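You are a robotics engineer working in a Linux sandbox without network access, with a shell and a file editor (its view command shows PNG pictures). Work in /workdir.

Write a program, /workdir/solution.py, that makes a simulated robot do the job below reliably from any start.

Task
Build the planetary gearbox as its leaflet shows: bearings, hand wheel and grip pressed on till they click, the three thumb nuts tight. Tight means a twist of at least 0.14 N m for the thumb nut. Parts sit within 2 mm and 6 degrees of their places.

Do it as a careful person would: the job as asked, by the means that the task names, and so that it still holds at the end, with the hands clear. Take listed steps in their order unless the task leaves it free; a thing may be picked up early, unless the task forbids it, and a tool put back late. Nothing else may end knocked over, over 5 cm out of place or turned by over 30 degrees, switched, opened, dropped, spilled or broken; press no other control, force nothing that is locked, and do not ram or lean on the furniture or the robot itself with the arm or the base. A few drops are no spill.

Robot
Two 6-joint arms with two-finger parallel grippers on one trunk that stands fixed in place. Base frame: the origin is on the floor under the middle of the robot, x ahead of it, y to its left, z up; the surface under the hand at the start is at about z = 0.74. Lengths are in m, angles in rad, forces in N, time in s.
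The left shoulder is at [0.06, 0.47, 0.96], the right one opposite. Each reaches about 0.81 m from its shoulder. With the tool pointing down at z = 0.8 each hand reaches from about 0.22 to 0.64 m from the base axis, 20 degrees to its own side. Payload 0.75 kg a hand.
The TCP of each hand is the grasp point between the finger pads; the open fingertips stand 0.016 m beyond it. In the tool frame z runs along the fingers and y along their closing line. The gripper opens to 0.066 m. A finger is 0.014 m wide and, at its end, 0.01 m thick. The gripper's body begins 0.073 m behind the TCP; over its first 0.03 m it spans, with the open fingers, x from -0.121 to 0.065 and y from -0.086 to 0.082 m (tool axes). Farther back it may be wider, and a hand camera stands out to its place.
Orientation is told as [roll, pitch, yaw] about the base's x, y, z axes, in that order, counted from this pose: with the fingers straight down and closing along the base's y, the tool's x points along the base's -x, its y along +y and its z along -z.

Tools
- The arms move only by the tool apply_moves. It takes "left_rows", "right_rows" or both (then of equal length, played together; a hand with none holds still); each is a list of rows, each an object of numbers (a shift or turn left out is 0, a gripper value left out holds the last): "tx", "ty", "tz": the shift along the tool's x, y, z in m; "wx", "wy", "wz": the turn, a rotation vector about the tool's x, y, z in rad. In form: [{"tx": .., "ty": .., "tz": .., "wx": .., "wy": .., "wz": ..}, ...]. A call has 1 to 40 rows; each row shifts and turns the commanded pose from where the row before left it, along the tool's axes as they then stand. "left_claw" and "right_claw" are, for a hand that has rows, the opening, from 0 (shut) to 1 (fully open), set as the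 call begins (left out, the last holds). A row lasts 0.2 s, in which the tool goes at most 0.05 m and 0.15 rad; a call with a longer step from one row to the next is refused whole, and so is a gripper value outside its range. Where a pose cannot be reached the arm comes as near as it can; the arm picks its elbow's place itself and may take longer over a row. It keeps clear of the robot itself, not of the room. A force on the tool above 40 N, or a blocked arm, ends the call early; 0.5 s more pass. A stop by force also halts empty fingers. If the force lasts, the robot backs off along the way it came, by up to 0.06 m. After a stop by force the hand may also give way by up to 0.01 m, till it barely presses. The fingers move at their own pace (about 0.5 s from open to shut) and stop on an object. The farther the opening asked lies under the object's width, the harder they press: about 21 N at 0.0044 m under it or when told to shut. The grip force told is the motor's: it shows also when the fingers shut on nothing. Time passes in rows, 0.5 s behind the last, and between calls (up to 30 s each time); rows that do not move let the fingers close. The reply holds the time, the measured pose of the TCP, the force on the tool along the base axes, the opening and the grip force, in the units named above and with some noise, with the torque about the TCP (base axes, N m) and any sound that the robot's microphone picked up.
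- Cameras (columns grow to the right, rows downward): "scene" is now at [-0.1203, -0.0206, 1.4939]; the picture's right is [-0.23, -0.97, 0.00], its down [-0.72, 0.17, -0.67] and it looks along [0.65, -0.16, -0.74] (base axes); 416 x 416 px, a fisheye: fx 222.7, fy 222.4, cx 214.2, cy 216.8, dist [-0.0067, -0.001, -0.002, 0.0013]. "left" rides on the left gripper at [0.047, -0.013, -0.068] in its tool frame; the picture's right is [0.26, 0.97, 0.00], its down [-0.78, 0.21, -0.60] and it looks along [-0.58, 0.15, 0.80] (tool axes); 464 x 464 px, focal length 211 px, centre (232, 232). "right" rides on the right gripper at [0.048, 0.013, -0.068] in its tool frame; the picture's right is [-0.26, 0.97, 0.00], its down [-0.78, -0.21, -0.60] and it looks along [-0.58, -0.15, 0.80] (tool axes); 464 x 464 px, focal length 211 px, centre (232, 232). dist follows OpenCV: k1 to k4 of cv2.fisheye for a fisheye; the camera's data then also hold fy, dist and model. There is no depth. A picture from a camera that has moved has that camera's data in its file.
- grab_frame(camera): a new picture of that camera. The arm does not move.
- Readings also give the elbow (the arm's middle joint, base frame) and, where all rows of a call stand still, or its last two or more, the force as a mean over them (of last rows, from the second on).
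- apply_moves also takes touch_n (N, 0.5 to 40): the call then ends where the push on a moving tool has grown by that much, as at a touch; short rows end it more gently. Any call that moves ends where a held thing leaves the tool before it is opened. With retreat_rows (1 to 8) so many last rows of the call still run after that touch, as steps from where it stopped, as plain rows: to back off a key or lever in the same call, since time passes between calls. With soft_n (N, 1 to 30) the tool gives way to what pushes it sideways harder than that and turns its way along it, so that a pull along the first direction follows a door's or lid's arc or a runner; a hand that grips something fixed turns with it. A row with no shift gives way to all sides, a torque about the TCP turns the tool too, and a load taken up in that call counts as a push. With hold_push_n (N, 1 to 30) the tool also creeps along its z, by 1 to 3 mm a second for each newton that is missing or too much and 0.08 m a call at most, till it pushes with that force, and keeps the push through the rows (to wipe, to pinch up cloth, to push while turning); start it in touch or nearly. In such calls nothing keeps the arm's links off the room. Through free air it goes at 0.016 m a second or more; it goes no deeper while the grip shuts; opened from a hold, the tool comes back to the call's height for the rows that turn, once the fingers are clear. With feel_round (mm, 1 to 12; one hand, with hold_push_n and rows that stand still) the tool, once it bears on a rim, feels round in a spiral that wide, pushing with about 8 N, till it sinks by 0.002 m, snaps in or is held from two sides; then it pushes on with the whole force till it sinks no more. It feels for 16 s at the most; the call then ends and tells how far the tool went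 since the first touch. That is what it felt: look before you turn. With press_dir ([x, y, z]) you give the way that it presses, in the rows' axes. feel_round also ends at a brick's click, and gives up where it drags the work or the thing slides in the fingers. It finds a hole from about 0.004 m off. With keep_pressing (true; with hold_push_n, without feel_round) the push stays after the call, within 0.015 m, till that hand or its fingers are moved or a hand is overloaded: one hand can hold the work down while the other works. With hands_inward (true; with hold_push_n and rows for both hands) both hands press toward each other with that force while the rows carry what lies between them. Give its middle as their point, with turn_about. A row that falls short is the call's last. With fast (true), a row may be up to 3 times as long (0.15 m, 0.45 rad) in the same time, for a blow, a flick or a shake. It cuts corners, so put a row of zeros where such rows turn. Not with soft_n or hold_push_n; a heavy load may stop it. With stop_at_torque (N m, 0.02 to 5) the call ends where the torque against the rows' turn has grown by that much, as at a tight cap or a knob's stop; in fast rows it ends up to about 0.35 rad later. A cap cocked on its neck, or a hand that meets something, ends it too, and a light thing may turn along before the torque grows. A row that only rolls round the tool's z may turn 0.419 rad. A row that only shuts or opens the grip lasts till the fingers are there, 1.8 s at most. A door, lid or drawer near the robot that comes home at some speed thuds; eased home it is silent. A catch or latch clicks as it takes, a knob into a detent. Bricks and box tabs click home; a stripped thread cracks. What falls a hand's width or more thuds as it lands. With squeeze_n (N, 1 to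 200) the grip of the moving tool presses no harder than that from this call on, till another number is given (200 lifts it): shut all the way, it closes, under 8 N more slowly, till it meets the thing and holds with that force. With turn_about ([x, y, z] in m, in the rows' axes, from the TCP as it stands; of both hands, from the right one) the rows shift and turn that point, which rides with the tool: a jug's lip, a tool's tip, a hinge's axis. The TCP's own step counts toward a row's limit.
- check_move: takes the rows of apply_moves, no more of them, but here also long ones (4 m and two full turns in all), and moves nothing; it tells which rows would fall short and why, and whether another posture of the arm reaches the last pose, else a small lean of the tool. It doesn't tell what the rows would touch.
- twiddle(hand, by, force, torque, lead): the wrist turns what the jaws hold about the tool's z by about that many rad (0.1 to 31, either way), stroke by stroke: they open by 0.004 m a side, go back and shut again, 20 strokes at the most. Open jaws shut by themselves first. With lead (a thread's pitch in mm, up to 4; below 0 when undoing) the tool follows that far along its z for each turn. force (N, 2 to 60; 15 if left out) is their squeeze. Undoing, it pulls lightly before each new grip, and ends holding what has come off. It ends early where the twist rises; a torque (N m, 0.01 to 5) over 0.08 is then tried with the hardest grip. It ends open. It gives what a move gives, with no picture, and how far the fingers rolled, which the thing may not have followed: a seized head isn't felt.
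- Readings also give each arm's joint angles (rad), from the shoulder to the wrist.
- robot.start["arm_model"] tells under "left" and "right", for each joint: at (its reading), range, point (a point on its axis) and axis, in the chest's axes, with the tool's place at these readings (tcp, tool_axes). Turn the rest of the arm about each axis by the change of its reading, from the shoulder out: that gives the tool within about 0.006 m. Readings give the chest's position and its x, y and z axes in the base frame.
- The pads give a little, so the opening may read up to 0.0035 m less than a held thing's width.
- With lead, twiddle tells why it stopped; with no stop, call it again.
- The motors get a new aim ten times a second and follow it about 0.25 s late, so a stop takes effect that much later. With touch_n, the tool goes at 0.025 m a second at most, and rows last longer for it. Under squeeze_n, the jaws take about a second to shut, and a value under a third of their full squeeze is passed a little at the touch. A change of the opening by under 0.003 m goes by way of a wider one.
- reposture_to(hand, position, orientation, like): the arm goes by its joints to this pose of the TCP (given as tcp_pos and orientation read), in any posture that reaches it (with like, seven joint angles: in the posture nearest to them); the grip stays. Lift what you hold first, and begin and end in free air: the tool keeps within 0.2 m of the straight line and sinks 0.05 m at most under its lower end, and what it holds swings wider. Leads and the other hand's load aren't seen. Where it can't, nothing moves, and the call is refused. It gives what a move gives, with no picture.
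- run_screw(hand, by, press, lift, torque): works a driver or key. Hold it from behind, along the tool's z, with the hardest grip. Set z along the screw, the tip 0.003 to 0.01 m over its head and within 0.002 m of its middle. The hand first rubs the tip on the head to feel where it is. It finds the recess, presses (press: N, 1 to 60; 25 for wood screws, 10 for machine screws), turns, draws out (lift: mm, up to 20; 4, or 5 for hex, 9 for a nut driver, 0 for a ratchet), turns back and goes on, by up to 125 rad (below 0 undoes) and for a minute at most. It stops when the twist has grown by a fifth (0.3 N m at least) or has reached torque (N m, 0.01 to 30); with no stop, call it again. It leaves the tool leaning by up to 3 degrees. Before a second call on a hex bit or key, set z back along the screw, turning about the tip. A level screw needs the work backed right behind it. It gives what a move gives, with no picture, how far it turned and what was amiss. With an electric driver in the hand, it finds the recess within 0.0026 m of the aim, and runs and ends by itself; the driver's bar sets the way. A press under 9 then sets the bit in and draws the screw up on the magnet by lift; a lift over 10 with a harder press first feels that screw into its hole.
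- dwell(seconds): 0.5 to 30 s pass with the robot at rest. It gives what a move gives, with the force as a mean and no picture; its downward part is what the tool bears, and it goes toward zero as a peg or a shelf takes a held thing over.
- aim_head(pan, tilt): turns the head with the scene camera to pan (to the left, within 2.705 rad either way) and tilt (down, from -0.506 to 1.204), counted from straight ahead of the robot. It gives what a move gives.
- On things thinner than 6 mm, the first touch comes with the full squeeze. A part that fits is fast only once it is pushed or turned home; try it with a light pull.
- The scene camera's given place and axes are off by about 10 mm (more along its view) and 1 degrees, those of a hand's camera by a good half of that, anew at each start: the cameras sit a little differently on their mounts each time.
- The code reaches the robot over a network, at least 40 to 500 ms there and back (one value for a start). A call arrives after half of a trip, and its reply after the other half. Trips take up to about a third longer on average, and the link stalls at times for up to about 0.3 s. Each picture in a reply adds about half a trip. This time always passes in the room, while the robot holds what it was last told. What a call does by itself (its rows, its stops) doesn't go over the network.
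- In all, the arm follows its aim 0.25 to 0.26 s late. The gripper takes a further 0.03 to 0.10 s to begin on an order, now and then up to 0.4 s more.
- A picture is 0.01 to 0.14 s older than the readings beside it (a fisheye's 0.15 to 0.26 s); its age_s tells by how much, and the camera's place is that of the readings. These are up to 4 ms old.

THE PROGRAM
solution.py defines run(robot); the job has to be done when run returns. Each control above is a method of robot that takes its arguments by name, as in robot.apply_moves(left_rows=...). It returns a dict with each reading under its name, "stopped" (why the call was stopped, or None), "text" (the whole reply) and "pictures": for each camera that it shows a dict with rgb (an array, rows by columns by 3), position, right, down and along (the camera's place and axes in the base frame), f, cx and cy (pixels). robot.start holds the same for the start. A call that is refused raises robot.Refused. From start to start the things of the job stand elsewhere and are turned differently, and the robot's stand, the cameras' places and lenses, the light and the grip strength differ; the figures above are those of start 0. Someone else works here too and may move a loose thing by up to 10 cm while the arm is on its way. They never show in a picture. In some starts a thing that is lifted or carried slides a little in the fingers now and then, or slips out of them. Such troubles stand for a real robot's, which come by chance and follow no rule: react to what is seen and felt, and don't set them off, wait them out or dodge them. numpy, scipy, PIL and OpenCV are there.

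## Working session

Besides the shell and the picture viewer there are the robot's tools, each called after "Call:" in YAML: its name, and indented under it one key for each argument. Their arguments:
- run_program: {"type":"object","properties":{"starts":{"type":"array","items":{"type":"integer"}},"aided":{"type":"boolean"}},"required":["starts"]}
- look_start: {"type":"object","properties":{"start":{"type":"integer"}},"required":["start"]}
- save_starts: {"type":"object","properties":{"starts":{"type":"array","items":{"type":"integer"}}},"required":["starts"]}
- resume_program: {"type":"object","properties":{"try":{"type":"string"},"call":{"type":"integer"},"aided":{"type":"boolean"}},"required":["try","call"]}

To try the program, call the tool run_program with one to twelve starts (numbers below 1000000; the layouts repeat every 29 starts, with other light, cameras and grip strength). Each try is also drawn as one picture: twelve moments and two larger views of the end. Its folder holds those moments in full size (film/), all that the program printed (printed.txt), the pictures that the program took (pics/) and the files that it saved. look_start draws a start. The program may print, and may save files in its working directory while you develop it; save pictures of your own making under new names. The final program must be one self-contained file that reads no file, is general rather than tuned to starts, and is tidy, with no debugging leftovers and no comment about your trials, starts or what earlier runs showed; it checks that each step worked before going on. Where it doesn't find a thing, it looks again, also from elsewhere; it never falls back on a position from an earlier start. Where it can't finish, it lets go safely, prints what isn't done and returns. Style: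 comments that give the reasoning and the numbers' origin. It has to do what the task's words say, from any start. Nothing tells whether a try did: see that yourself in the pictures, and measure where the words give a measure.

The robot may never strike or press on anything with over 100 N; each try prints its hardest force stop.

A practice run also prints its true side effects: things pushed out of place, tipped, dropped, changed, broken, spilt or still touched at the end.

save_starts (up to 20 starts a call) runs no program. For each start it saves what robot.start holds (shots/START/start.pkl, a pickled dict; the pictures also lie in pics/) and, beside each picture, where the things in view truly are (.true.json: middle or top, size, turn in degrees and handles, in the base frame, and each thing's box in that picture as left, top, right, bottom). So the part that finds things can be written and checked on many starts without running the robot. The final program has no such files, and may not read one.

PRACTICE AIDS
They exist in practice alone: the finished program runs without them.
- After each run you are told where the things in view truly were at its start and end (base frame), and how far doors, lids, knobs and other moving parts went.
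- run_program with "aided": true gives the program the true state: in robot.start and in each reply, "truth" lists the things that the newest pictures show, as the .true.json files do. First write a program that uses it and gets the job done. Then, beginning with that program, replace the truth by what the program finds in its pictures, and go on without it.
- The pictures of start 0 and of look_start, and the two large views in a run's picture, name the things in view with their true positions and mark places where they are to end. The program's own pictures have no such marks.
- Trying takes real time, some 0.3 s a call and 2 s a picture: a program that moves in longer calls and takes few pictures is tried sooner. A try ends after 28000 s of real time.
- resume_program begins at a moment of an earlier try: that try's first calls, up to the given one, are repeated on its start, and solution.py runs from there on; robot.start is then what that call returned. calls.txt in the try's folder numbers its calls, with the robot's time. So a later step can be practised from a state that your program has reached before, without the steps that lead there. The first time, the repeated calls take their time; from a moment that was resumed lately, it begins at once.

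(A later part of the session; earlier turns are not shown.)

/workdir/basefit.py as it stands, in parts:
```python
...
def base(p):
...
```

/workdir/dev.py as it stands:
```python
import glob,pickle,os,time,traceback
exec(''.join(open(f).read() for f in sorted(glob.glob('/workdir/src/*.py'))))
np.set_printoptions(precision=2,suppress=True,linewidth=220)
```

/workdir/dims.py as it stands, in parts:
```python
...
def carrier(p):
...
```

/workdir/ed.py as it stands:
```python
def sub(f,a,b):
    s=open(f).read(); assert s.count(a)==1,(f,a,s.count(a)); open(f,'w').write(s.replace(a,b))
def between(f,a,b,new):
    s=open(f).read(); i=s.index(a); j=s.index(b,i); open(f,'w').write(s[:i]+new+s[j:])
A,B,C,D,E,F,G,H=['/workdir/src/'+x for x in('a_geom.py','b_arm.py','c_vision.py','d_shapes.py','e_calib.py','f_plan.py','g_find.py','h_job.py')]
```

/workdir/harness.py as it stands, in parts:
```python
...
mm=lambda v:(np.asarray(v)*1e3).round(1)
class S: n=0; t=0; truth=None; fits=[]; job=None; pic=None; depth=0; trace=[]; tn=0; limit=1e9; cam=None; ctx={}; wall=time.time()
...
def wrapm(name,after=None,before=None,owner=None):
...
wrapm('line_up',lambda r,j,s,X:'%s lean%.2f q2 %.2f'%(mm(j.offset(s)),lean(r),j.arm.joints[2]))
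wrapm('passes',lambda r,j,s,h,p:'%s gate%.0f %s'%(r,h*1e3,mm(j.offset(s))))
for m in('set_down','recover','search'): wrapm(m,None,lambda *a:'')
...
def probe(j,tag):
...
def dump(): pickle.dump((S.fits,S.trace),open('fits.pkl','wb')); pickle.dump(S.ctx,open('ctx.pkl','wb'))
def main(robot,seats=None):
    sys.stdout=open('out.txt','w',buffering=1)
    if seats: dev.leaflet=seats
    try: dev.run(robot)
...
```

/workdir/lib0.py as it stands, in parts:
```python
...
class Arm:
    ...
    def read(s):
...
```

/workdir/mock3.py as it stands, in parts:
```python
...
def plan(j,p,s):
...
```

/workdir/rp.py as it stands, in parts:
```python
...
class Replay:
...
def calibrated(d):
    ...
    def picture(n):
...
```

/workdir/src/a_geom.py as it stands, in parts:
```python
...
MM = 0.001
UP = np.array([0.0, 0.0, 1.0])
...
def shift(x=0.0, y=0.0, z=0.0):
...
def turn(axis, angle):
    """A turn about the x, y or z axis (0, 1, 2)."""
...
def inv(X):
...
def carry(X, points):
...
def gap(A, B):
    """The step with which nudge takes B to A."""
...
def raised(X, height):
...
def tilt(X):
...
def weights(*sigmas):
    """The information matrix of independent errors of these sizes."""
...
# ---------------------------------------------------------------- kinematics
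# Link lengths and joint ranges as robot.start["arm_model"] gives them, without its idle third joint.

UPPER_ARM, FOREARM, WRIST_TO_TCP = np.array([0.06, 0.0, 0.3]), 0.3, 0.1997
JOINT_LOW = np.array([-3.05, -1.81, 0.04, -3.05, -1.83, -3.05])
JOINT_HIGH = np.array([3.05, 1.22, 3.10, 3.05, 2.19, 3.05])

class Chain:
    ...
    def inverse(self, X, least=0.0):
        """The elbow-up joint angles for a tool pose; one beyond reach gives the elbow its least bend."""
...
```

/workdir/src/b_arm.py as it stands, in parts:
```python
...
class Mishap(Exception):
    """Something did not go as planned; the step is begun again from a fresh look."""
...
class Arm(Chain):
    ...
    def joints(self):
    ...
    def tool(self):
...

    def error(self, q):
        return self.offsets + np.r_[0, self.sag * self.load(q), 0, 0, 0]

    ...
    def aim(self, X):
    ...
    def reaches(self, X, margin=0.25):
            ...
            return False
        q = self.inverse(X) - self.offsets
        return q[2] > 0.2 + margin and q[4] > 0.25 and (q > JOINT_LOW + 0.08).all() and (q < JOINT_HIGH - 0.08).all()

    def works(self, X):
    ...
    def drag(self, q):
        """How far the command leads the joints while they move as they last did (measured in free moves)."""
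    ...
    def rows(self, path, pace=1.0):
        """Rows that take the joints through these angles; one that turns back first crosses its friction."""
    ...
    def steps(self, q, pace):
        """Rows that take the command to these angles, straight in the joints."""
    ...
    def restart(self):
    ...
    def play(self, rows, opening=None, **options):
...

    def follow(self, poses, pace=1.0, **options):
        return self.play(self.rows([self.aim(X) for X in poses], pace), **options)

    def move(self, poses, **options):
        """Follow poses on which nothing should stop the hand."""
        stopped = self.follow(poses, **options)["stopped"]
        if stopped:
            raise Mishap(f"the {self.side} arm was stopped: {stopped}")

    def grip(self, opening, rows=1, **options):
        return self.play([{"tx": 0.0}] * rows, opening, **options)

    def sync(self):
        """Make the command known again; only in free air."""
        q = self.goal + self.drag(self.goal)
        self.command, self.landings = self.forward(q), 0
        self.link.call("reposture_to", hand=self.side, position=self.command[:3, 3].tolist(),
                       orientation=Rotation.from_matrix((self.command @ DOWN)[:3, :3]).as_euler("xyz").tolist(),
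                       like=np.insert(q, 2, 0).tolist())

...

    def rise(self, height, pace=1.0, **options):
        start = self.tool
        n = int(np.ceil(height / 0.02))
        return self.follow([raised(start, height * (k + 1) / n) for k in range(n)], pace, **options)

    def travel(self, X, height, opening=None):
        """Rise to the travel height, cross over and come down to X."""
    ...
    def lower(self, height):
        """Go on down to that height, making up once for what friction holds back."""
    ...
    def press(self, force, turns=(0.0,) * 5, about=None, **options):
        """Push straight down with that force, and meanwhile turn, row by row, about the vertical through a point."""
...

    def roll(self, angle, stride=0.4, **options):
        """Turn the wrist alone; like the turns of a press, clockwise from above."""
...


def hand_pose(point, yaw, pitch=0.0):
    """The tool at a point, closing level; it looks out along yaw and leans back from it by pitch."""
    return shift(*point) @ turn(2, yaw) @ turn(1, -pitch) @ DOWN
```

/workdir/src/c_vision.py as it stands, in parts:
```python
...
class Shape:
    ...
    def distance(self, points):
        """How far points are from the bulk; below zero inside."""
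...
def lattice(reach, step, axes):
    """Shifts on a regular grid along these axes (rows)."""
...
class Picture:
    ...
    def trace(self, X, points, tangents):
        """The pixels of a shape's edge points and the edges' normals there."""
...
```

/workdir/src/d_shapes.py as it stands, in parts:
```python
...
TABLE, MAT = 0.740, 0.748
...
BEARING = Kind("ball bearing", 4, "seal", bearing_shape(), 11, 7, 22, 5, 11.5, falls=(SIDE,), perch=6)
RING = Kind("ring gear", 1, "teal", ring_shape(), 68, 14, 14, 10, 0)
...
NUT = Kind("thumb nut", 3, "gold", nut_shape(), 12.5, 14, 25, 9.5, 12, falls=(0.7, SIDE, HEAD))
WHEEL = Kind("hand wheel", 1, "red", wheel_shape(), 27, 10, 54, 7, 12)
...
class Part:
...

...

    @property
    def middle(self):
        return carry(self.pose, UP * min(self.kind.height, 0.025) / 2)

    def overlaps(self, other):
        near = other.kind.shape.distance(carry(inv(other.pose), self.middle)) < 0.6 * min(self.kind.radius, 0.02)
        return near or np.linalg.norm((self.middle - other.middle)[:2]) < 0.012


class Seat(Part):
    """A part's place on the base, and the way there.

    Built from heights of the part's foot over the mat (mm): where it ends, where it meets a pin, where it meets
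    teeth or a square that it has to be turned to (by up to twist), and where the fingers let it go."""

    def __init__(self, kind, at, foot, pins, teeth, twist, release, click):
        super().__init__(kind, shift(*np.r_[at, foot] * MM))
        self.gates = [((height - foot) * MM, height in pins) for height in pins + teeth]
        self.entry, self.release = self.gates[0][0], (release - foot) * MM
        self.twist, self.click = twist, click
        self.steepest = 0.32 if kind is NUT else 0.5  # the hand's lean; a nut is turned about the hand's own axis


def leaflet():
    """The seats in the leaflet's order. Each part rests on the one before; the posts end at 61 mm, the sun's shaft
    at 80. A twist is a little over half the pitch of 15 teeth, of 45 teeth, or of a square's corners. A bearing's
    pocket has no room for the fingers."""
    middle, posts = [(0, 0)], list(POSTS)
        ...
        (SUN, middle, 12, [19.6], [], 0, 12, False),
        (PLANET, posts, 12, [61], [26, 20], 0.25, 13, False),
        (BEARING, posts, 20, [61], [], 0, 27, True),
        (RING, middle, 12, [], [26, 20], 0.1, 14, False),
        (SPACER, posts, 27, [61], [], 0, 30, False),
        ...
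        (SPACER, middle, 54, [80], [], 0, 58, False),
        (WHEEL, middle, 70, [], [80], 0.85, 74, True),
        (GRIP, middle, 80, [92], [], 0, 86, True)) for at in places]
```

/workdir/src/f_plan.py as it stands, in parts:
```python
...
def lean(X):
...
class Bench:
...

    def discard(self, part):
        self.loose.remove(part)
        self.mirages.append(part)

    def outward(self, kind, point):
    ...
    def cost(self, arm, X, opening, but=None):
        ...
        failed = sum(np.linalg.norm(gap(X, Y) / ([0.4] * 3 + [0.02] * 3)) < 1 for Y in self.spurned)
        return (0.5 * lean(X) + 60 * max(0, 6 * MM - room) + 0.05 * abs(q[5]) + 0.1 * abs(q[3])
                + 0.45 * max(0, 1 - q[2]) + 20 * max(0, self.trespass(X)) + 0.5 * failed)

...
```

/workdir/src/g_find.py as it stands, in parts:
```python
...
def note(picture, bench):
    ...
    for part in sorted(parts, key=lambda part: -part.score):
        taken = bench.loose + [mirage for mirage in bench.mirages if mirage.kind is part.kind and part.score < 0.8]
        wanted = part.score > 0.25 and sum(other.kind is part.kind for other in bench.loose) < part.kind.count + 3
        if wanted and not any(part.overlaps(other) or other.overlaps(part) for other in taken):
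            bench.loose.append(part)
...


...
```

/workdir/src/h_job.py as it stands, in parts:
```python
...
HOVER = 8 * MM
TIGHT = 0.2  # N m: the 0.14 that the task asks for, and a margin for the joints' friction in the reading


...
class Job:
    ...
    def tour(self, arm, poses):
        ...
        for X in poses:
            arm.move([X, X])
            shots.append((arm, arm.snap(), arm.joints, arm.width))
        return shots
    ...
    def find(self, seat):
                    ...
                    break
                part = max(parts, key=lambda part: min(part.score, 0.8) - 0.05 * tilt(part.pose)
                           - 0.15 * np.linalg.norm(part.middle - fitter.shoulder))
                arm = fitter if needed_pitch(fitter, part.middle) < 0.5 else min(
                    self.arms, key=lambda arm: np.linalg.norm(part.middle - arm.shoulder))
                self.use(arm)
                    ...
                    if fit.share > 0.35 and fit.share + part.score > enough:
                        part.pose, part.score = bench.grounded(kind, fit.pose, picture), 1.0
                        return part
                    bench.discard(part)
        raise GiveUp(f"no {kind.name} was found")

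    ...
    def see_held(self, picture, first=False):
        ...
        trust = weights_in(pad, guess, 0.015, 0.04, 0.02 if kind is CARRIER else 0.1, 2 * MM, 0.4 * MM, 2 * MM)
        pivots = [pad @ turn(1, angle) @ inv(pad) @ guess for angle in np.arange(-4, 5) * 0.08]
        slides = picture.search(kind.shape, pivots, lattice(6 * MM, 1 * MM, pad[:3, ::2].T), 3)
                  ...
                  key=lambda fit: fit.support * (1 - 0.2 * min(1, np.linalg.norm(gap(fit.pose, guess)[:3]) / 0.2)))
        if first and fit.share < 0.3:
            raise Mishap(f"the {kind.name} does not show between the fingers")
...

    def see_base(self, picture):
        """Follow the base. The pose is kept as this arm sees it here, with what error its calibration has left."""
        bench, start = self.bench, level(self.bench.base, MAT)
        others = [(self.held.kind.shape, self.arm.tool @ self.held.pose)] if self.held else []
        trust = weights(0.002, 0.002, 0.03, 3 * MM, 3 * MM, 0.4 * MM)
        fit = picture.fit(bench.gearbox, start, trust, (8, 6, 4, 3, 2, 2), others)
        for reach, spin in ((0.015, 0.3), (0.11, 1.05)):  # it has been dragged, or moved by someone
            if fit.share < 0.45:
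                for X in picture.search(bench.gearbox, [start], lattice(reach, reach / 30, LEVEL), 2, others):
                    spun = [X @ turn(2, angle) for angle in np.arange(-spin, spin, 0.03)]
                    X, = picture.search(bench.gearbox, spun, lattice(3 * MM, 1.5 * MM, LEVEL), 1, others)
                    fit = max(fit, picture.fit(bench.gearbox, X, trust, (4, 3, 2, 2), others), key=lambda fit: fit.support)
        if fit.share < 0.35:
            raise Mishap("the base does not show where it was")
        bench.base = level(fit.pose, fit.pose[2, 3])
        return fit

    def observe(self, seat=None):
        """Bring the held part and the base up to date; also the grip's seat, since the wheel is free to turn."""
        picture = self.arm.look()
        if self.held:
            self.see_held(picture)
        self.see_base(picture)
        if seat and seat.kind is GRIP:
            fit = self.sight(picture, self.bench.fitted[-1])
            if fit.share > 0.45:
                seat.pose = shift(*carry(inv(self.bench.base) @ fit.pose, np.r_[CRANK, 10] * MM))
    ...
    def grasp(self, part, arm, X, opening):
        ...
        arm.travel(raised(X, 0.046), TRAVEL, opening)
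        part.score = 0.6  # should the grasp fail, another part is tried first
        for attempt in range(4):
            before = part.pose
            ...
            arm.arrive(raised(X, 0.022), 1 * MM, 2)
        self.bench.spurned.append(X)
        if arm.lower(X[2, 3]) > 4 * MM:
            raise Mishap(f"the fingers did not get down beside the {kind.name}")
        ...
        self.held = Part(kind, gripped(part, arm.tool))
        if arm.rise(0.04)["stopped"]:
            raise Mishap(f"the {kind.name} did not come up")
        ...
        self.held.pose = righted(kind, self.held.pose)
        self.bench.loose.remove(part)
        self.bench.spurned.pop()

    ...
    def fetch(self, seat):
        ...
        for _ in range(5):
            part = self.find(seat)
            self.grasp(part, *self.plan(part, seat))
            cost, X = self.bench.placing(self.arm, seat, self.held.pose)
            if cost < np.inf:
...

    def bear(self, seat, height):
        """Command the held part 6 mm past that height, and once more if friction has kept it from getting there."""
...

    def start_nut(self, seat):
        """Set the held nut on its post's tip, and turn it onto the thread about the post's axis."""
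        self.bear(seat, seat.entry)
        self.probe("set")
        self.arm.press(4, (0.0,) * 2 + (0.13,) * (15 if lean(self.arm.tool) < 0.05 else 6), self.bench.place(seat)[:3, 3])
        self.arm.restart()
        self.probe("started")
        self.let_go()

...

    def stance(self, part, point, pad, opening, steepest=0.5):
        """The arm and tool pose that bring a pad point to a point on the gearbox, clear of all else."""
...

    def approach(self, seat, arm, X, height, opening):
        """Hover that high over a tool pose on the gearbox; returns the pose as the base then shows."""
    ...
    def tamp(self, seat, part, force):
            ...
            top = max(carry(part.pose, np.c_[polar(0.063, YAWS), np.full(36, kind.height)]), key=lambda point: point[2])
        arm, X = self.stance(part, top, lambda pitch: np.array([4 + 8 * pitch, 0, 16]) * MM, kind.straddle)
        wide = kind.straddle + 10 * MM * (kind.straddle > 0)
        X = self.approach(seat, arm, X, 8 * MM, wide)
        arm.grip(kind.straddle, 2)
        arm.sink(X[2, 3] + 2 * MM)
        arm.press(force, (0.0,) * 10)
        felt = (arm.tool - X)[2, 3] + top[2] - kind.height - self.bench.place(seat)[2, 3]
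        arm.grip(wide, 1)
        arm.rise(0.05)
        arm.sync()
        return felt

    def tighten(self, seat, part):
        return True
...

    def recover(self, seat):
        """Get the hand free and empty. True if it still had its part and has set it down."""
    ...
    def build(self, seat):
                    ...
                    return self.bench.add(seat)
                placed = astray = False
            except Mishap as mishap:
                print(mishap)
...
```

```bash
cd /workdir && cp -r src /tmp/src_021 && cat > /tmp/e1.py <<'EOF'
from ed import *
# ---- arm
sub(B,'''        q = self.inverse(X) - self.offsets
        return q[2] > 0.2 + margin and q[4] > 0.25 and (q > JOINT_LOW + 0.08).all() and (q < JOINT_HIGH - 0.08).all()
''','''        q = self.inverse(X) - self.offsets
        return q[2] > 0.2 + margin and q[4] > 0.25 and (q > JOINT_LOW).all() and (q < JOINT_HIGH).all()
''')
sub(A,'''# Link lengths and joint ranges as robot.start["arm_model"] gives them, without its idle third joint.
''','''# Link lengths and joint ranges as robot.start["arm_model"] gives them, without its idle third joint. The ranges are
# cut by 0.08 rad; the shoulder's bow, which limits the reach on the table, only by the 0.03 that its command leads.
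''')
sub(A,'''JOINT_LOW = np.array([-3.05, -1.81, 0.04, -3.05, -1.83, -3.05])
JOINT_HIGH = np.array([3.05, 1.22, 3.10, 3.05, 2.19, 3.05])''','''JOINT_LOW = np.array([-2.97, -1.73, 0.12, -2.97, -1.75, -2.97])
JOINT_HIGH = np.array([2.97, 1.19, 3.02, 2.97, 2.11, 2.97])''')
between(B,'    def follow(self, poses','    def grip(self','''    def follow(self, poses, pace=1.0, **options):
        return self.play(self.rows([self.aim(X) for X in poses], pace), **options)

    def glide(self, poses, **options):
        """Follow poses through free air; returns why the hand was stopped, or None. With the arm nearly stretched,
        the joints' friction alone can read as 40 N, so a stop there is taken up again more slowly."""
        for pace in (1, 0.4, 0.2):
            stopped = self.follow(poses, pace, **options)["stopped"]
            if "force" not in (stopped or "") or self.joints[2] > 0.95:
                break
            poses = poses[np.argmin([np.linalg.norm(gap(X, self.tool) * ([0.2] * 3 + [1] * 3)) for X in poses]):]
        return stopped

    def move(self, poses, **options):
        stopped = self.glide(poses, **options)
        if stopped:
            raise Mishap(f"the {self.side} arm was stopped: {stopped}")

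''')
sub(B,'''    def rise(self, height, pace=1.0, **options):
        start = self.tool
        n = int(np.ceil(height / 0.02))
        return self.follow([raised(start, height * (k + 1) / n) for k in range(n)], pace, **options)
''','''    def rise(self, height):
        start, n = self.tool, int(np.ceil(height / 0.02))
        return self.glide([raised(start, height * (k + 1) / n) for k in range(n)])
''')
sub(B,'''    def error(self, q):
''','''    @property
    def push(self):
        """How hard the hand seems to press down; the joints' friction adds 4 to 6 N while it sinks."""
        return self.link.reply[self.side + "_ft_force"][2]

    def error(self, q):
''')
between(B,'    def roll(self','\n\ndef hand_pose','''    def rest(self, X):
        """Aim at X with no lead against friction: a hand that is shaken creeps to where it is truly aimed."""
        self.goal, self.trend, self.lag = self.aim(X), np.zeros(6), np.zeros(6)
        self.play(self.steps(self.goal + self.drag(self.goal), 1.0))

    def roll(self, angle):
        """Turn the wrist alone, clockwise from above, to that angle. Returns the twist that then resists it."""
        by = angle - self.sense * self.goal[5]
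        n = int(abs(by) / 0.4) + 1
        self.command, self.goal = self.command @ turn(2, by), self.goal + np.eye(6)[5] * self.sense * by
        return -np.dot(self.play([{"wz": float(by / n)}] * n)[self.side + "_ft_torque"], self.tool[:3, 2])
''')
# ---- seats
between(D,'class Seat(Part)','def leaflet','''class Seat(Part):
    """A part's place on the base, and the way there.

    Built from heights of the part's foot over the mat (mm): where it ends, where it meets a pin, where it meets
    teeth or a square (with so many to a turn) that it has to be turned to, and where the fingers let it go."""

    def __init__(self, kind, at, foot, pins, teeth, count, release, click):
        super().__init__(kind, shift(*np.r_[at, foot] * MM))
        self.gates = [((height - foot) * MM, height in pins) for height in pins + teeth]
        self.entry, self.release = self.gates[0][0], (release - foot) * MM
        self.pitch, self.click = count and 2 * np.pi / count, click
        self.steepest = 0.32 if kind is NUT else 0.5  # the hand's lean; a nut is turned about the hand's own axis


''')
sub(D,'''    at 80. A twist is a little over half the pitch of 15 teeth, of 45 teeth, or of a square's corners. A bearing's
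    pocket has no room for the fingers."""''','''    at 80. A bearing's pocket has no room for the fingers."""''')
sub(D,'[26, 20], 0.25, 13','[26, 20], 15, 13'); sub(D,'[26, 20], 0.1, 14','[26, 22], 45, 14'); sub(D,'[80], 0.85, 74','[80], 4, 74')
# ---- plan
sub(F,'''    def discard(self, part):
        self.loose.remove(part)
        self.mirages.append(part)
''','''    def remove(self, part):
        """Strike a part off the loose ones, and whatever was thought to lie in its place."""
        self.loose = [other for other in self.loose if not part.overlaps(other)]

    def discard(self, part):
        self.loose = [other for other in self.loose if other is not part]
        self.mirages.append(part)
''')
sub(F,'''        return (0.5 * lean(X) + 60 * max(0, 6 * MM - room) + 0.05 * abs(q[5]) + 0.1 * abs(q[3])
                + 0.45 * max(0, 1 - q[2]) + 20 * max(0, self.trespass(X)) + 0.5 * failed)''','''        return (0.5 * lean(X) + 60 * max(0, 6 * MM - room) + 0.05 * abs(q[5]) + 0.1 * abs(q[3]) + 0.5 * failed
                + 0.45 * max(0, 1 - q[2]) + 3 * max(0, q[1] - 1.14) + 20 * max(0, self.trespass(X)))''')
# ---- find
sub(G,'''        taken = bench.loose + [mirage for mirage in bench.mirages if mirage.kind is part.kind and part.score < 0.8]
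        wanted = part.score > 0.25 and''','''        # Bits of a large part look like small ones, so a doubtful small part leaves room for a larger.
        taken = [other for other in bench.loose if other.score > 0.8 or other.kind.radius >= part.kind.radius]
        taken += [mirage for mirage in bench.mirages if mirage.kind is part.kind and part.score < 0.8]
        wanted = part.score > 0.35 and''')
# ---- job
sub(H,'''TIGHT = 0.2  # N m: the 0.14 that the task asks for, and a margin for the joints' friction in the reading
''','''TIGHT = 0.21  # N m: the 0.14 that the task asks for, and the 0.07 that the wrist's friction adds to the reading
STROKE = 2.85  # the wrist rolls this far either way
LEAD = 1.25 * MM * STROKE / np.pi  # how far a stroke takes a nut down its M8 thread
''')
sub(H,'''            arm.move([X, X])
            shots''','''            arm.glide([X, X])
            shots''')
sub(H,'''                part = max(parts, key=lambda part: min(part.score, 0.8) - 0.05 * tilt(part.pose)
                           - 0.15 * np.linalg.norm(part.middle - fitter.shoulder))
''','''                part = max(parts, key=lambda part: min(part.score, 0.8) - 0.05 * tilt(part.pose)
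                           - 0.15 * np.linalg.norm(part.middle - fitter.shoulder)
                           - 0.25 * sum(np.hypot(*(X[:2, 3] - part.middle[:2])) < 0.02 for X in bench.spurned))
''')
sub(H,'''                        part.pose, part.score = bench.grounded(kind, fit.pose, picture), 1.0
''','''                        part.pose, part.score = bench.grounded(kind, fit.pose, picture), 1.0
                        bench.remove(part)
                        bench.loose.append(part)
''')
sub(H,"        part.score = 0.6  # should the grasp fail, another part is tried first\n","")
sub(H,'''        self.bench.spurned.append(X)
        if arm.lower''','''        self.bench.spurned.append(X)  # until the grasp is seen to hold
        if arm.lower''')
sub(H,'if arm.rise(0.04)["stopped"]:','if arm.rise(0.04):')
sub(H,'        self.bench.loose.remove(part)\n','        self.bench.remove(part)\n')
between(H,"        pivots = [pad @ turn(1, angle)","        if first and fit.share < 0.3",'''        for steps in (4, 11):  # a part that has caught on its pin may have pivoted by 0.9 rad
            pivots = [pad @ turn(1, 0.08 * step) @ inv(pad) @ guess for step in range(-steps, steps + 1)]
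            slides = picture.search(kind.shape, pivots, lattice(6 * MM, 1 * MM, pad[:3, ::2].T), 3)
            fit = max([picture.fit(kind.shape, guess, trust, (4, 3, 2, 2))]
                      + [picture.fit(kind.shape, X, trust, (3, 2, 2)) for X in slides],
                      key=lambda fit: fit.support * (1 - min(0.2, np.linalg.norm(gap(fit.pose, guess)[:3]))))
            if fit.share > (0.5 if first else 0.7 * held.score):
                break
''')
between(H,'    def see_base(self','    def observe','''    def see_base(self, picture):
        """Follow the base. The pose is kept as this arm sees it here, with what error its calibration has left.
        The posts mirror their surroundings, which falsifies a single picture's yaw by up to a degree, so the yaw
        changes slowly unless a search shows clearly that the base has been turned, dragged or moved."""
        bench, start = self.bench, level(self.bench.base, MAT)
        others = [(self.held.kind.shape, self.arm.tool @ self.held.pose)] if self.held else []
        trust = weights(0.002, 0.002, 0.0025 if self.held else 0.008, 3 * MM, 3 * MM, 0.4 * MM)
        fit = picture.fit(bench.gearbox, start, trust, (8, 6, 4, 3, 2, 2), others)
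        trust[2, 2] = 1 / 0.03 ** 2
        for reach, spin in ((0, 0.2), (0.015, 0.3), (0.11, 1.05)):
            if reach and fit.share > 0.45:
                break
            places = picture.search(bench.gearbox, [start], lattice(reach, reach / 30, LEVEL), 2, others) if reach else [
                level(fit.pose, fit.pose[2, 3])]
            for X in places:
                spun = [X @ turn(2, angle) for angle in np.arange(-spin, spin, 0.025)]
                X, = picture.search(bench.gearbox, spun, lattice(3 * MM, 1.5 * MM, LEVEL) if reach else STILL, 1, others)
                better = picture.fit(bench.gearbox, X, trust, (4, 3, 2, 2), others)
                if better.support > fit.support + 6:
                    fit = better
        if fit.share < 0.35:
            raise Mishap("the base does not show where it was")
        bench.base = level(fit.pose, fit.pose[2, 3])
        return fit

''')
sub(H,'''            part = self.find(seat)
            self.grasp(part, *self.plan(part, seat))
            cost''','''            if not self.held:
                part = self.find(seat)
                self.grasp(part, *self.plan(part, seat))
            cost''')
between(H,'    def bear(self','    def start_nut','''    def bear(self, seat, height, friction):
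        """Command the held part 6 mm past a height. True if it follows, False if the hand comes to bear on something
        before the part is low enough to be let go. A stretched arm trails by up to 5 mm and is sent on again."""
        for _ in range(3):
            self.descend(seat, height - 6 * MM, 3 * MM)
            left = self.offset(seat)[2]
            if self.arm.push > friction + 3.5 and left > seat.release + 1.5 * MM:
                break
            if left < height - 3.5 * MM:
                return True
        return False

    def passes(self, seat, height, pin, friction, late):
        """Take the held part through a gate at that height. If it is caught there, turn it to and fro till the teeth
        or the square's corners mesh; the ring would only drag the planets along, so it is lifted and tried again.
        Feeling for a pin can pry a part round in the fingers, so that is left to late tries with a well bent arm."""
        arm = self.arm
        if not self.bear(seat, height, friction):
            if pin and late and arm.joints[2] > 0.9:
                arm.press(8, (0.0,) * 3, feel_round=3)
                arm.restart()
            elif pin or seat.kind is RING:
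                return False
            else:
                n = max(3, int(seat.pitch / 0.17))
                arm.press(4, np.repeat([0, 1, -1, -1, 1, 0], n) * 0.58 * seat.pitch / n, self.bench.place(seat)[:3, 3])
        self.observe()
        offset, slant = self.offset(seat), tilt(arm.tool @ self.held.pose)
        return offset[2] < height - 3.5 * MM and np.hypot(*offset[:2]) < 6 * MM and slant < 0.25

    def mount(self, seat, X):
        """Bring the held part onto its pin and let it go there. Each new try meets the teeth in another phase."""
        arm = self.arm
        arm.travel(raised(X, seat.entry + HOVER + 0.024), max(TRAVEL, X[2, 3] + seat.entry + 0.02))
        for attempt, twist in enumerate((0, 0.4, -0.6, 0.4, -0.6)):
            self.observe(seat)
            X = self.line_up(seat, self.aligned(seat, X, twist * seat.pitch))
            friction = arm.push
            if seat.kind is NUT:
                return self.start_nut(seat, friction)
            if all(self.passes(seat, *gate, friction, attempt > 1) for gate in seat.gates):
                self.descend(seat, seat.release)
                if seat.kind in (WHEEL, GRIP):
                    arm.press(18)
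                return self.let_go()
            arm.rise(seat.entry + 0.02 - self.offset(seat)[2])
            arm.sync()
        raise Mishap(f"the {seat.kind.name} would not go on")

''')
sub(H,'''    def start_nut(self, seat):
        """Set the held nut on its post's tip, and turn it onto the thread about the post's axis."""
        self.bear(seat, seat.entry)
        self.probe("set")
''','''    def start_nut(self, seat, friction):
        """Set the held nut on its post's tip, and turn it onto the thread about the post's axis."""
        self.bear(seat, seat.entry, friction)
''')
sub(H,'''        self.probe("started")
''','')
between(H,'    def stance(self','    def approach','''    def stance(self, part, point, pad, openings):
        """The arm and tool pose that bring a pad point to a point on the gearbox, clear of all else at these openings."""
        self.bench.loose.append(Part(part.kind, part.pose))
        ways = [(sum(self.bench.cost(arm, raised(X, 6 * MM), opening) for opening in openings) + 0.3 * (arm is not self.arm)
                 + 0.02 * np.linalg.norm(gap(X, arm.tool)[:3]) + 3 * pitch * (part.kind is NUT), arm, X)
                for arm in self.arms for least in [needed_pitch(arm, point)]
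                for pitch in np.arange(0, min(0.5, least + 0.17), 0.05) for yaw in YAWS[::2]
                for X in [hand_pose(point, yaw, pitch) @ shift(*-pad(pitch))]]
        self.bench.loose.pop()
        cost, arm, X = min(ways, key=lambda way: way[0])
        if cost == np.inf:
            raise Mishap(f"no hand can get at the {part.kind.name}")
        return arm, X

''')
sub(H,'''        arm, X = self.stance(part, top, lambda pitch: np.array([4 + 8 * pitch, 0, 16]) * MM, kind.straddle)
        wide = kind.straddle + 10 * MM * (kind.straddle > 0)
        X = self.approach(seat, arm, X, 8 * MM, wide)
''','''        wide = kind.straddle + 10 * MM * (kind.straddle > 0)
        arm, X = self.stance(part, top, lambda pitch: np.array([4 + 8 * pitch, 0, 16]) * MM, (kind.straddle, wide))
        X = self.approach(seat, arm, X, 8 * MM, wide)
''')
sub(H,'''        arm.grip(wide, 1)
        arm.rise(0.05)
''','''        if felt > 2 * MM:  # a finger may have caught on a post or on the shaft
            self.bench.spurned.append(X)
        arm.grip(wide, 1)
        arm.rise(0.05)
''')
between(H,'    def tighten(self','    def recover','''    def twist(self, angle):
        """Shut the fingers hard on a nut and turn on from that roll by small steps, until the twist is well over
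        what is asked or the pads slip. Returns the twist that was kept up."""
        arm, twists = self.arm, [0.0, 0.0]
        arm.roll(angle)
        arm.grip(0, 3, squeeze_n=200)
        while len(twists) < 16 and min(twists[-2:]) < TIGHT + 0.07 and arm.width > NUT.width - 4 * MM:
            twists.append(arm.roll(angle + 0.04 * (len(twists) - 1)))
        return max(np.median(twists[k:k + 3]) for k in range(len(twists) - 2))

    def tighten(self, seat, part):
        """Run a started nut down with strokes of the wrist, under a squeeze so light that the pads slip harmlessly
        once it has seated. True if it then takes the twist. The fingertips keep 3 mm over the carrier."""
        place, wide = self.bench.place(seat), NUT.width + 7 * MM
        above = np.clip((part.pose - place)[2, 3] - 0.8 * MM, 0, seat.entry)
        arm, X = self.stance(part, carry(place, UP * 3.5 * MM), lambda pitch: UP * (16 * MM + 0.012 * pitch), (wide,))
        X = self.approach(seat, arm, X, 22 * MM, wide)
        arm.lower(X[2, 3] + 0.6 * above)
        level_roll, tight = arm.sense * arm.goal[5], False
        self.probe("down lean %.2f above %.1f" % (lean(X), above * 1e3))
        for stroke in range(int(above / LEAD) + 4):
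            left = max(0.0, above - stroke * LEAD)
            if left < 0.4 * LEAD and stroke:
                tight = self.twist(np.clip(level_roll, -2, 2) - 0.3) > TIGHT
                self.probe("twisted")
                arm.grip(wide, 2)
                if tight:
                    break
            arm.rest(raised(X, 0.6 * left) @ turn(2, arm.sense * arm.goal[5] - level_roll))
            arm.roll(-STROKE)
            arm.grip(0, 3, squeeze_n=8)
            arm.roll(STROKE)
            self.probe("stroke %d" % stroke)
            held = arm.width > NUT.width - 4 * MM
            arm.grip(wide, 2, squeeze_n=200)
            if not held:
                break
        arm.grip(NUT.width + SLACK, 1)
        arm.rise(0.05)
        arm.sync()
        return tight

    def finish(self, seat, clicks):
        """See to it that a part on its pin is home: low enough, clicked if it should, tight if it is a nut. Where
        the pictures leave a doubt, the height is felt. False if it is not on, or has had to be taken off again."""
        kind, felt = seat.kind, np.inf
        for force in (10, 16, 22, None):
            part, place = self.inspect(seat), self.bench.place(seat)
            if kind is NUT:
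                if part is None or self.tighten(seat, part):
                    return part is not None
                continue
            seen = part is not None and (part.pose - place)[2, 3] < 3 * MM and tilt(part.pose) < 0.06
            clicked = self.link.clicks > clicks
            if not (seen or clicked) and felt < (2 * MM if kind is BEARING and part is None else -4 * MM):
                return False
            if part is not None and kind is WHEEL:
                seat.pose = level(inv(self.bench.base) @ part.pose, seat.pose[2, 3])
            if (seen or abs(felt) < 2 * MM) and (clicked or not seat.click or not force and felt < 1 * MM):
                return True
            if part is not None and not seen and (not force or kind is RING and felt < np.inf):
                self.grasp(part, *self.plan(part, seat))
                return False
            if force:
                felt = self.tamp(seat, part or Part(kind, place), force if seat.click else force / 2)
        raise Mishap(f"the {kind.name} does not go home")

''')
sub(H,'''                placed = astray = False
            except''','''                placed = astray = False
            except''')
EOF
PYTHONPATH=. python3 /tmp/e1.py && python3 -c "import dev" && cat mock3.py both.sh
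```

```text
"""dry run of the planning and motion logic with the vision stubbed out"""
import sys,json
from dev import *
import dev
src=open('mock2.py').read(); exec(src[src.index('class Mock'):src.index("k=sys.argv[1]")].replace('np.linalg.norm(w)<=.15','np.linalg.norm(w)<=(.15 if len(r)>1 else .419)'))
TK={'sun gear':SUN,'planet gear':PLANET,'ball bearing':BEARING,'ring gear':RING,'spacer':SPACER,'three-armed carrier':CARRIER,'thumb nut':NUT,'hand wheel':WHEEL,'crank grip':GRIP}
mm=lambda v:(np.asarray(v)*1e3).round(); rng=np.random.default_rng(0); out=[]
def bearings(j):
    T=[]
    for t in pickle.load(open(f'runs/019_start{k_}/log.pkl','rb'))[2]:
        if not any(u['name']==t['name'] and np.linalg.norm(np.subtract(u['centre'],t['centre']))<.005 for u in T): T.append(t)
    b=j.bench; g=lambda n:[t for t in T if t['name']==n][0]; t=g('gearbox base'); b.base=shift(*t['centre'][:2],MAT)@turn(2,np.radians(t['yaw']+90))
    t=g('gearbox kit board'); b.lay_out(shift(*t['centre'][:2],MAT)@turn(2,np.radians(t['yaw']+90))); b.clutter[:]=False; j.arm=j.arms[0]
    for t in T:
        if t['name'] in TK:
            k=TK[t['name']]; o=b.outward(k,np.array(t['centre'])); y=o if o is not None and 3<t['tilt']<60 else rng.uniform(0,6.28)
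            X=shift(*t['centre'])@turn(2,y)@turn(1,np.radians(t['tilt']))@shift(z=-t['size'][2]/2); b.loose.append(Part(k,b.settle(k,X)))
    for k in KINDS:
        for _ in range(k.count-sum(p.kind is k for p in b.loose)): b.loose.append(Part(k,shift(*b.spots(k,j.arms[1])[0][1])))
Job.take_bearings=bearings; dev.note=lambda *a:None; dev.locate=lambda p,part,b:Fit(part.pose,0,1,1); Arm.look=lambda a:None; Arm.drag=lambda a,q:0*q
Job.see_held=Job.see_base=Job.see_loose=Job.probe=lambda *a,**k:None; Bench.grounded=lambda b,k,X,p:X
def sight(j,p,s): j.link.clicks+=getattr(s,'n',0); s.n=1; return Fit(j.bench.place(s),0,1,1)
Job.sight=sight
_plan=Job.plan
def plan(j,p,s):
    c=time.process_time()
    try: a,X,w=_plan(j,p,s)
    except Mishap:
        b=j.bench; print(p.kind.name,carry(inv(b.mat),p.middle),p.pose[:3,2],'near',[(q.kind.name,mm(q.middle-p.middle)) for q in b.loose if np.linalg.norm(q.middle-p.middle)<.07],[[len(b.grasps(a,p,x,True)) for x in PITCHES[1::3]] for a in j.arms]); raise
    c=time.process_time()-c; out.append('%s%s%s%s%s%s'%(p.kind.name[-4:],'/t%d'%np.degrees(tilt(p.pose)) if tilt(p.pose)>.1 else '',a.side[0].upper(),'%.2f'%lean(X) if lean(X)>.01 else '','(%.0fs)'%c if c>2 else '','!%.0f'%(j.bench.trespass(X)*1e3) if j.bench.trespass(X)>.005 else '')); return a,X,w
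Job.plan=plan; _sd=Job.set_down
def sd(j,s):
    _sd(j,s); p=j.bench.loose[-1]; t=tilt(p.pose); out[-1]+='>%.2f,%.2f t%d'%(*p.pose[:2,3],np.degrees(t))
    if min(t,np.pi-t)<.4: p.pose=level(p.pose,MAT)
Job.set_down=sd
if os.environ.get('X'): exec(os.environ['X'])
for k_ in sys.argv[1:]:
    k=k_; m=Mock(k); rng=np.random.default_rng(int(k)+int(os.environ.get('SEED',0))); out.clear(); c=time.process_time()
    try: dev.run(m)
    except Exception: print(traceback.format_exc()[-600:]); break
    print(k,'t%.0f cpu%.0f'%(m.t,time.process_time()-c),' '.join(o for o in out if len(o)>5))
export OMP_NUM_THREADS=1 OPENBLAS_NUM_THREADS=1 OPENCV_FOR_THREADS_NUM=1
python3 $1 1 3 4 5 6 9 > /tmp/o1 2>&1 & python3 $1 10 12 14 15 17 19 >/tmp/o2 2>&1; wait; cat /tmp/o1 /tmp/o2 | tr -d "'" | cut -c1-${2:-300}
```

```bash
cd /workdir && cat > /tmp/e2.py <<'EOF'
from ed import *
sub(H,'''        place, wide = self.bench.place(seat), NUT.width + 7 * MM
''','''        place, wide = self.bench.place(seat), NUT.width + 5.5 * MM  # any wider, the fingers would brush the shaft
''')
sub(H,'carry(place, UP * 3.5 * MM), lambda pitch: UP * (16 * MM + 0.012 * pitch), (wide,))','carry(place, UP * 10 * MM), lambda pitch: UP * (9.5 + 15 * pitch) * MM, (wide,))')
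sub(D,'''        near = other.kind.shape.distance(carry(inv(other.pose), self.middle)) < 0.6 * min(self.kind.radius, 0.02)
        return near or np.linalg.norm((self.middle - other.middle)[:2]) < 0.012
''','''        return np.linalg.norm((self.middle - other.middle)[:2]) < 0.012 or any(
            b.kind.shape.distance(carry(inv(b.pose), a.middle)) < 0.6 * min(a.kind.radius, 0.02)
            for a, b in ((self, other), (other, self)))
''')
sub(G,'part.overlaps(other) or other.overlaps(part) for','part.overlaps(other) for')
s=open('harness.py').read()
s=s.replace("wrapm('passes',lambda r,j,s,h,p:'%s gate%.0f %s'%(r,h*1e3,mm(j.offset(s))))","wrapm('passes',lambda r,j,s,h,p,f,l:'%s gate%.0f %s F%+.1f'%(r,h*1e3,mm(j.offset(s)),j.arm.push-f))\nwrapm('twist',lambda r,j,a:'%.2f %s'%(r,[t[2][j.arm.side+'_ft_torque'][2] for t in S.trace[max(i for i,t in enumerate(S.trace) if t[1].get('squeeze_n')==200)+1:]]))")
s=s.replace("def main(robot,seats=None):\n","def main(robot,seats=None):\n    st=dict(robot.start); st['pictures']={k:{a:b for a,b in v.items() if a!='rgb'} for k,v in st['pictures'].items()}; pickle.dump(st,open('start.pkl','wb'))\n")
open('harness.py','w').write(s)
s=open('mock3.py').read()
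s=s.replace("Job.sight=sight\n","Job.sight=sight; Job.twist=lambda j,a:(j.arm.roll(a),1)[1]\n")
open('mock3.py','w').write(s)
EOF
PYTHONPATH=. python3 /tmp/e2.py && cat > solution.py <<'EOF'
import sys; sys.path.insert(0,'/workdir')
from harness import *
def run(robot): main(robot)
EOF
sed -n '/class Mock/,/k=sys.argv/p' mock2.py; time SEED=1 sh both.sh mock3.py 420
```

```text
class Mock:
    class Refused(Exception): pass
    def __init__(s,k):
        s.start=dict(pickle.load(open(f'/workdir/shots/{k}/start.pkl','rb'))); s.t=0
        s.start['truth']=[t for f in glob.glob(f'/workdir/shots/{k}/pics/*.true.json') for t in json.load(open(f))['things']]; s.start['stopped']=None; s.start['text']=''
        s.X={a:reading(s.start,a) for a in('left','right')}
    def rep(s):
        r=dict(s.start); r['time']=s.t
        for a,X in s.X.items(): r[a+'_tcp_pos']=list(X[:3,3]); r[a+'_orientation']=list(Rotation.from_matrix((X@DOWN)[:3,:3]).as_euler('xyz'))
        return r
    def apply_moves(s,**k):
        for a in s.X:
            rows=k.get(a+'_rows',[]); assert len(rows)<=40 and (len(rows) or a+'_rows' not in k)
            for r in rows:
                t=np.array([r.get(x,0) for x in('tx','ty','tz')]); w=np.array([r.get(x,0) for x in('wx','wy','wz')]); assert np.linalg.norm(t)<=.05 and np.linalg.norm(w)<=.15
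                s.X[a]=s.X[a]@nudge(np.eye(4),np.r_[w,t]); s.t+=.2; assert s.X[a][2,3]>.75
        s.t+=.7; return s.rep()
    def __getattr__(s,n):
        def f(**k): s.t+=k.get('seconds',.5); return s.rep()
        return f
k=sys.argv[1]; os.makedirs('/tmp/m_start'+k,exist_ok=True); os.chdir('/tmp/m_start'+k); m=Mock(k); runpy.run_path('/workdir/solution.py')['run'](m); print('mock ok',m.t)
1 t883 cpu22 gear/t19R0.30 gear/t14R ringR0.20 acerL0.30 acerR0.10  nut/t48L0.80(4s)  nutL0.40(5s)>0.50,0.23 t0
3 t926 cpu35 gear/t19L gearR0.10 gear/t15R0.10 gear/t21R0.30 ringR0.10 ringR0.10 rierL0.30 acer/t90R0.85(19s)>0.32,0.11 t9 gripR0.40
4 t1025 cpu77 gearR0.50(2s)>0.37,-0.04 t0 gearL0.15 gear/t22R gear/t15R ringR0.40(6s) ringR0.40(6s) ringR0.20 acerR0.40(8s) acerR0.40(8s) acerR0.10 rierL0.80>0.51,0.20 t0 ringR0.30(6s) acer/t90L0.85(21s)>0.47,0.19 t9 gripR0.50>0.35,-0.01 t0
5 t891 cpu43 gearL0.05 gearR0.05 gear/t19R acerR0.20 acer/t90R0.85(27s)>0.32,0.14 t9 heelL0.40
6 t963 cpu35 gearR0.20 gear/t17L0.30(2s) gear/t17R gear/t19R ringR0.30(3s) ringR0.30(2s) acerL0.30 acerR0.70(3s)>0.45,0.05 t0 acerR0.30 rierL0.40 ringR0.20(3s) acerR0.30(3s) gripR0.30(4s)
9 t946 cpu63 gear/t18L0.10 gearR0.20 ringR0.10(2s) ringR0.10 acerR0.20 acerR0.10 rierL0.50 ringR0.10  nut/t48L0.80(6s)  nutL0.20 acer/t90R0.80(3s)>0.30,-0.04 t90 acer/t90L0.85(30s)>0.47,0.19 t9 gripR0.10
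10 t876 cpu35 gear/t22L gear/t17R0.10 gearR0.40 ringR0.10 rierR0.30  nutR0.10  nut/t50L0.60(20s) heelL0.15
12 t984 cpu24 gear/t18L gearR0.50 gear/t17R0.20 gearR0.30 ringL0.30(4s) acerL0.40 acerL0.70>0.53,0.31 t0 acerL0.70!6>0.53,0.31 t0 ringR0.10 acerL0.70>0.53,0.31 t0 gripR0.40
14 t1078 cpu58 gearL0.50>0.54,0.25 t0 gearR0.40(4s)>0.38,0.02 t0 gearR0.50(4s) ringL0.05 ringL0.30(3s) ringR0.50(3s) acerL0.40(3s) acerR0.50 rierL0.05 ringR(4s)>0.37,-0.01 t0  nut/t10L0.10  nut/t34L0.50(2s)  nut/t90L(5s)>0.56,0.46 t89  nut/t89L0.85(9s)>0.56,0.46 t9 acerR(2s)>0.37,-0.01 t0 acerL0.05 gripR0.70(3s)>0.38,0.04 t0
15 t915 cpu27 gearL0.40 gear/t22L0.80>0.34,0.04 t17 ringL0.15 acerL0.20 acerL0.50(2s) acerL0.50 ringL0.40(2s)  nut/t10L0.15  nut/t36L0.60(3s) acerR>0.32,0.02 t0 gripL0.10
17 t965 cpu72 gearR0.20 gearR0.30 gearR0.50(4s)>0.37,0.13 t0 ringR0.20(4s) ringR0.30(3s) ringR0.50(7s)>0.37,0.13 t0 acerL0.50 acerR0.20(5s) acerR0.50(2s) rierR0.50 ringR0.30(6s)  nutL0.20  nutL0.50>0.55,0.34 t0 acer/t90L0.85(19s)>0.47,0.19 t9 gripL0.40
19 t966 cpu71 gearR0.50(5s) gearR0.40(4s) gear/t21R0.10 ringR0.50(7s)>0.35,-0.01 t0 ringL0.10 ringR0.40(8s) ringR0.20 acerR0.50(9s) acerR0.50>0.35,-0.01 t0 rierL0.30 ringR0.30(6s)  nut/t10L0.15 acerR0.30(6s) gripR0.40(8s)
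real	5m19.851s
user	9m21.981s
sys	0m1.585s
```

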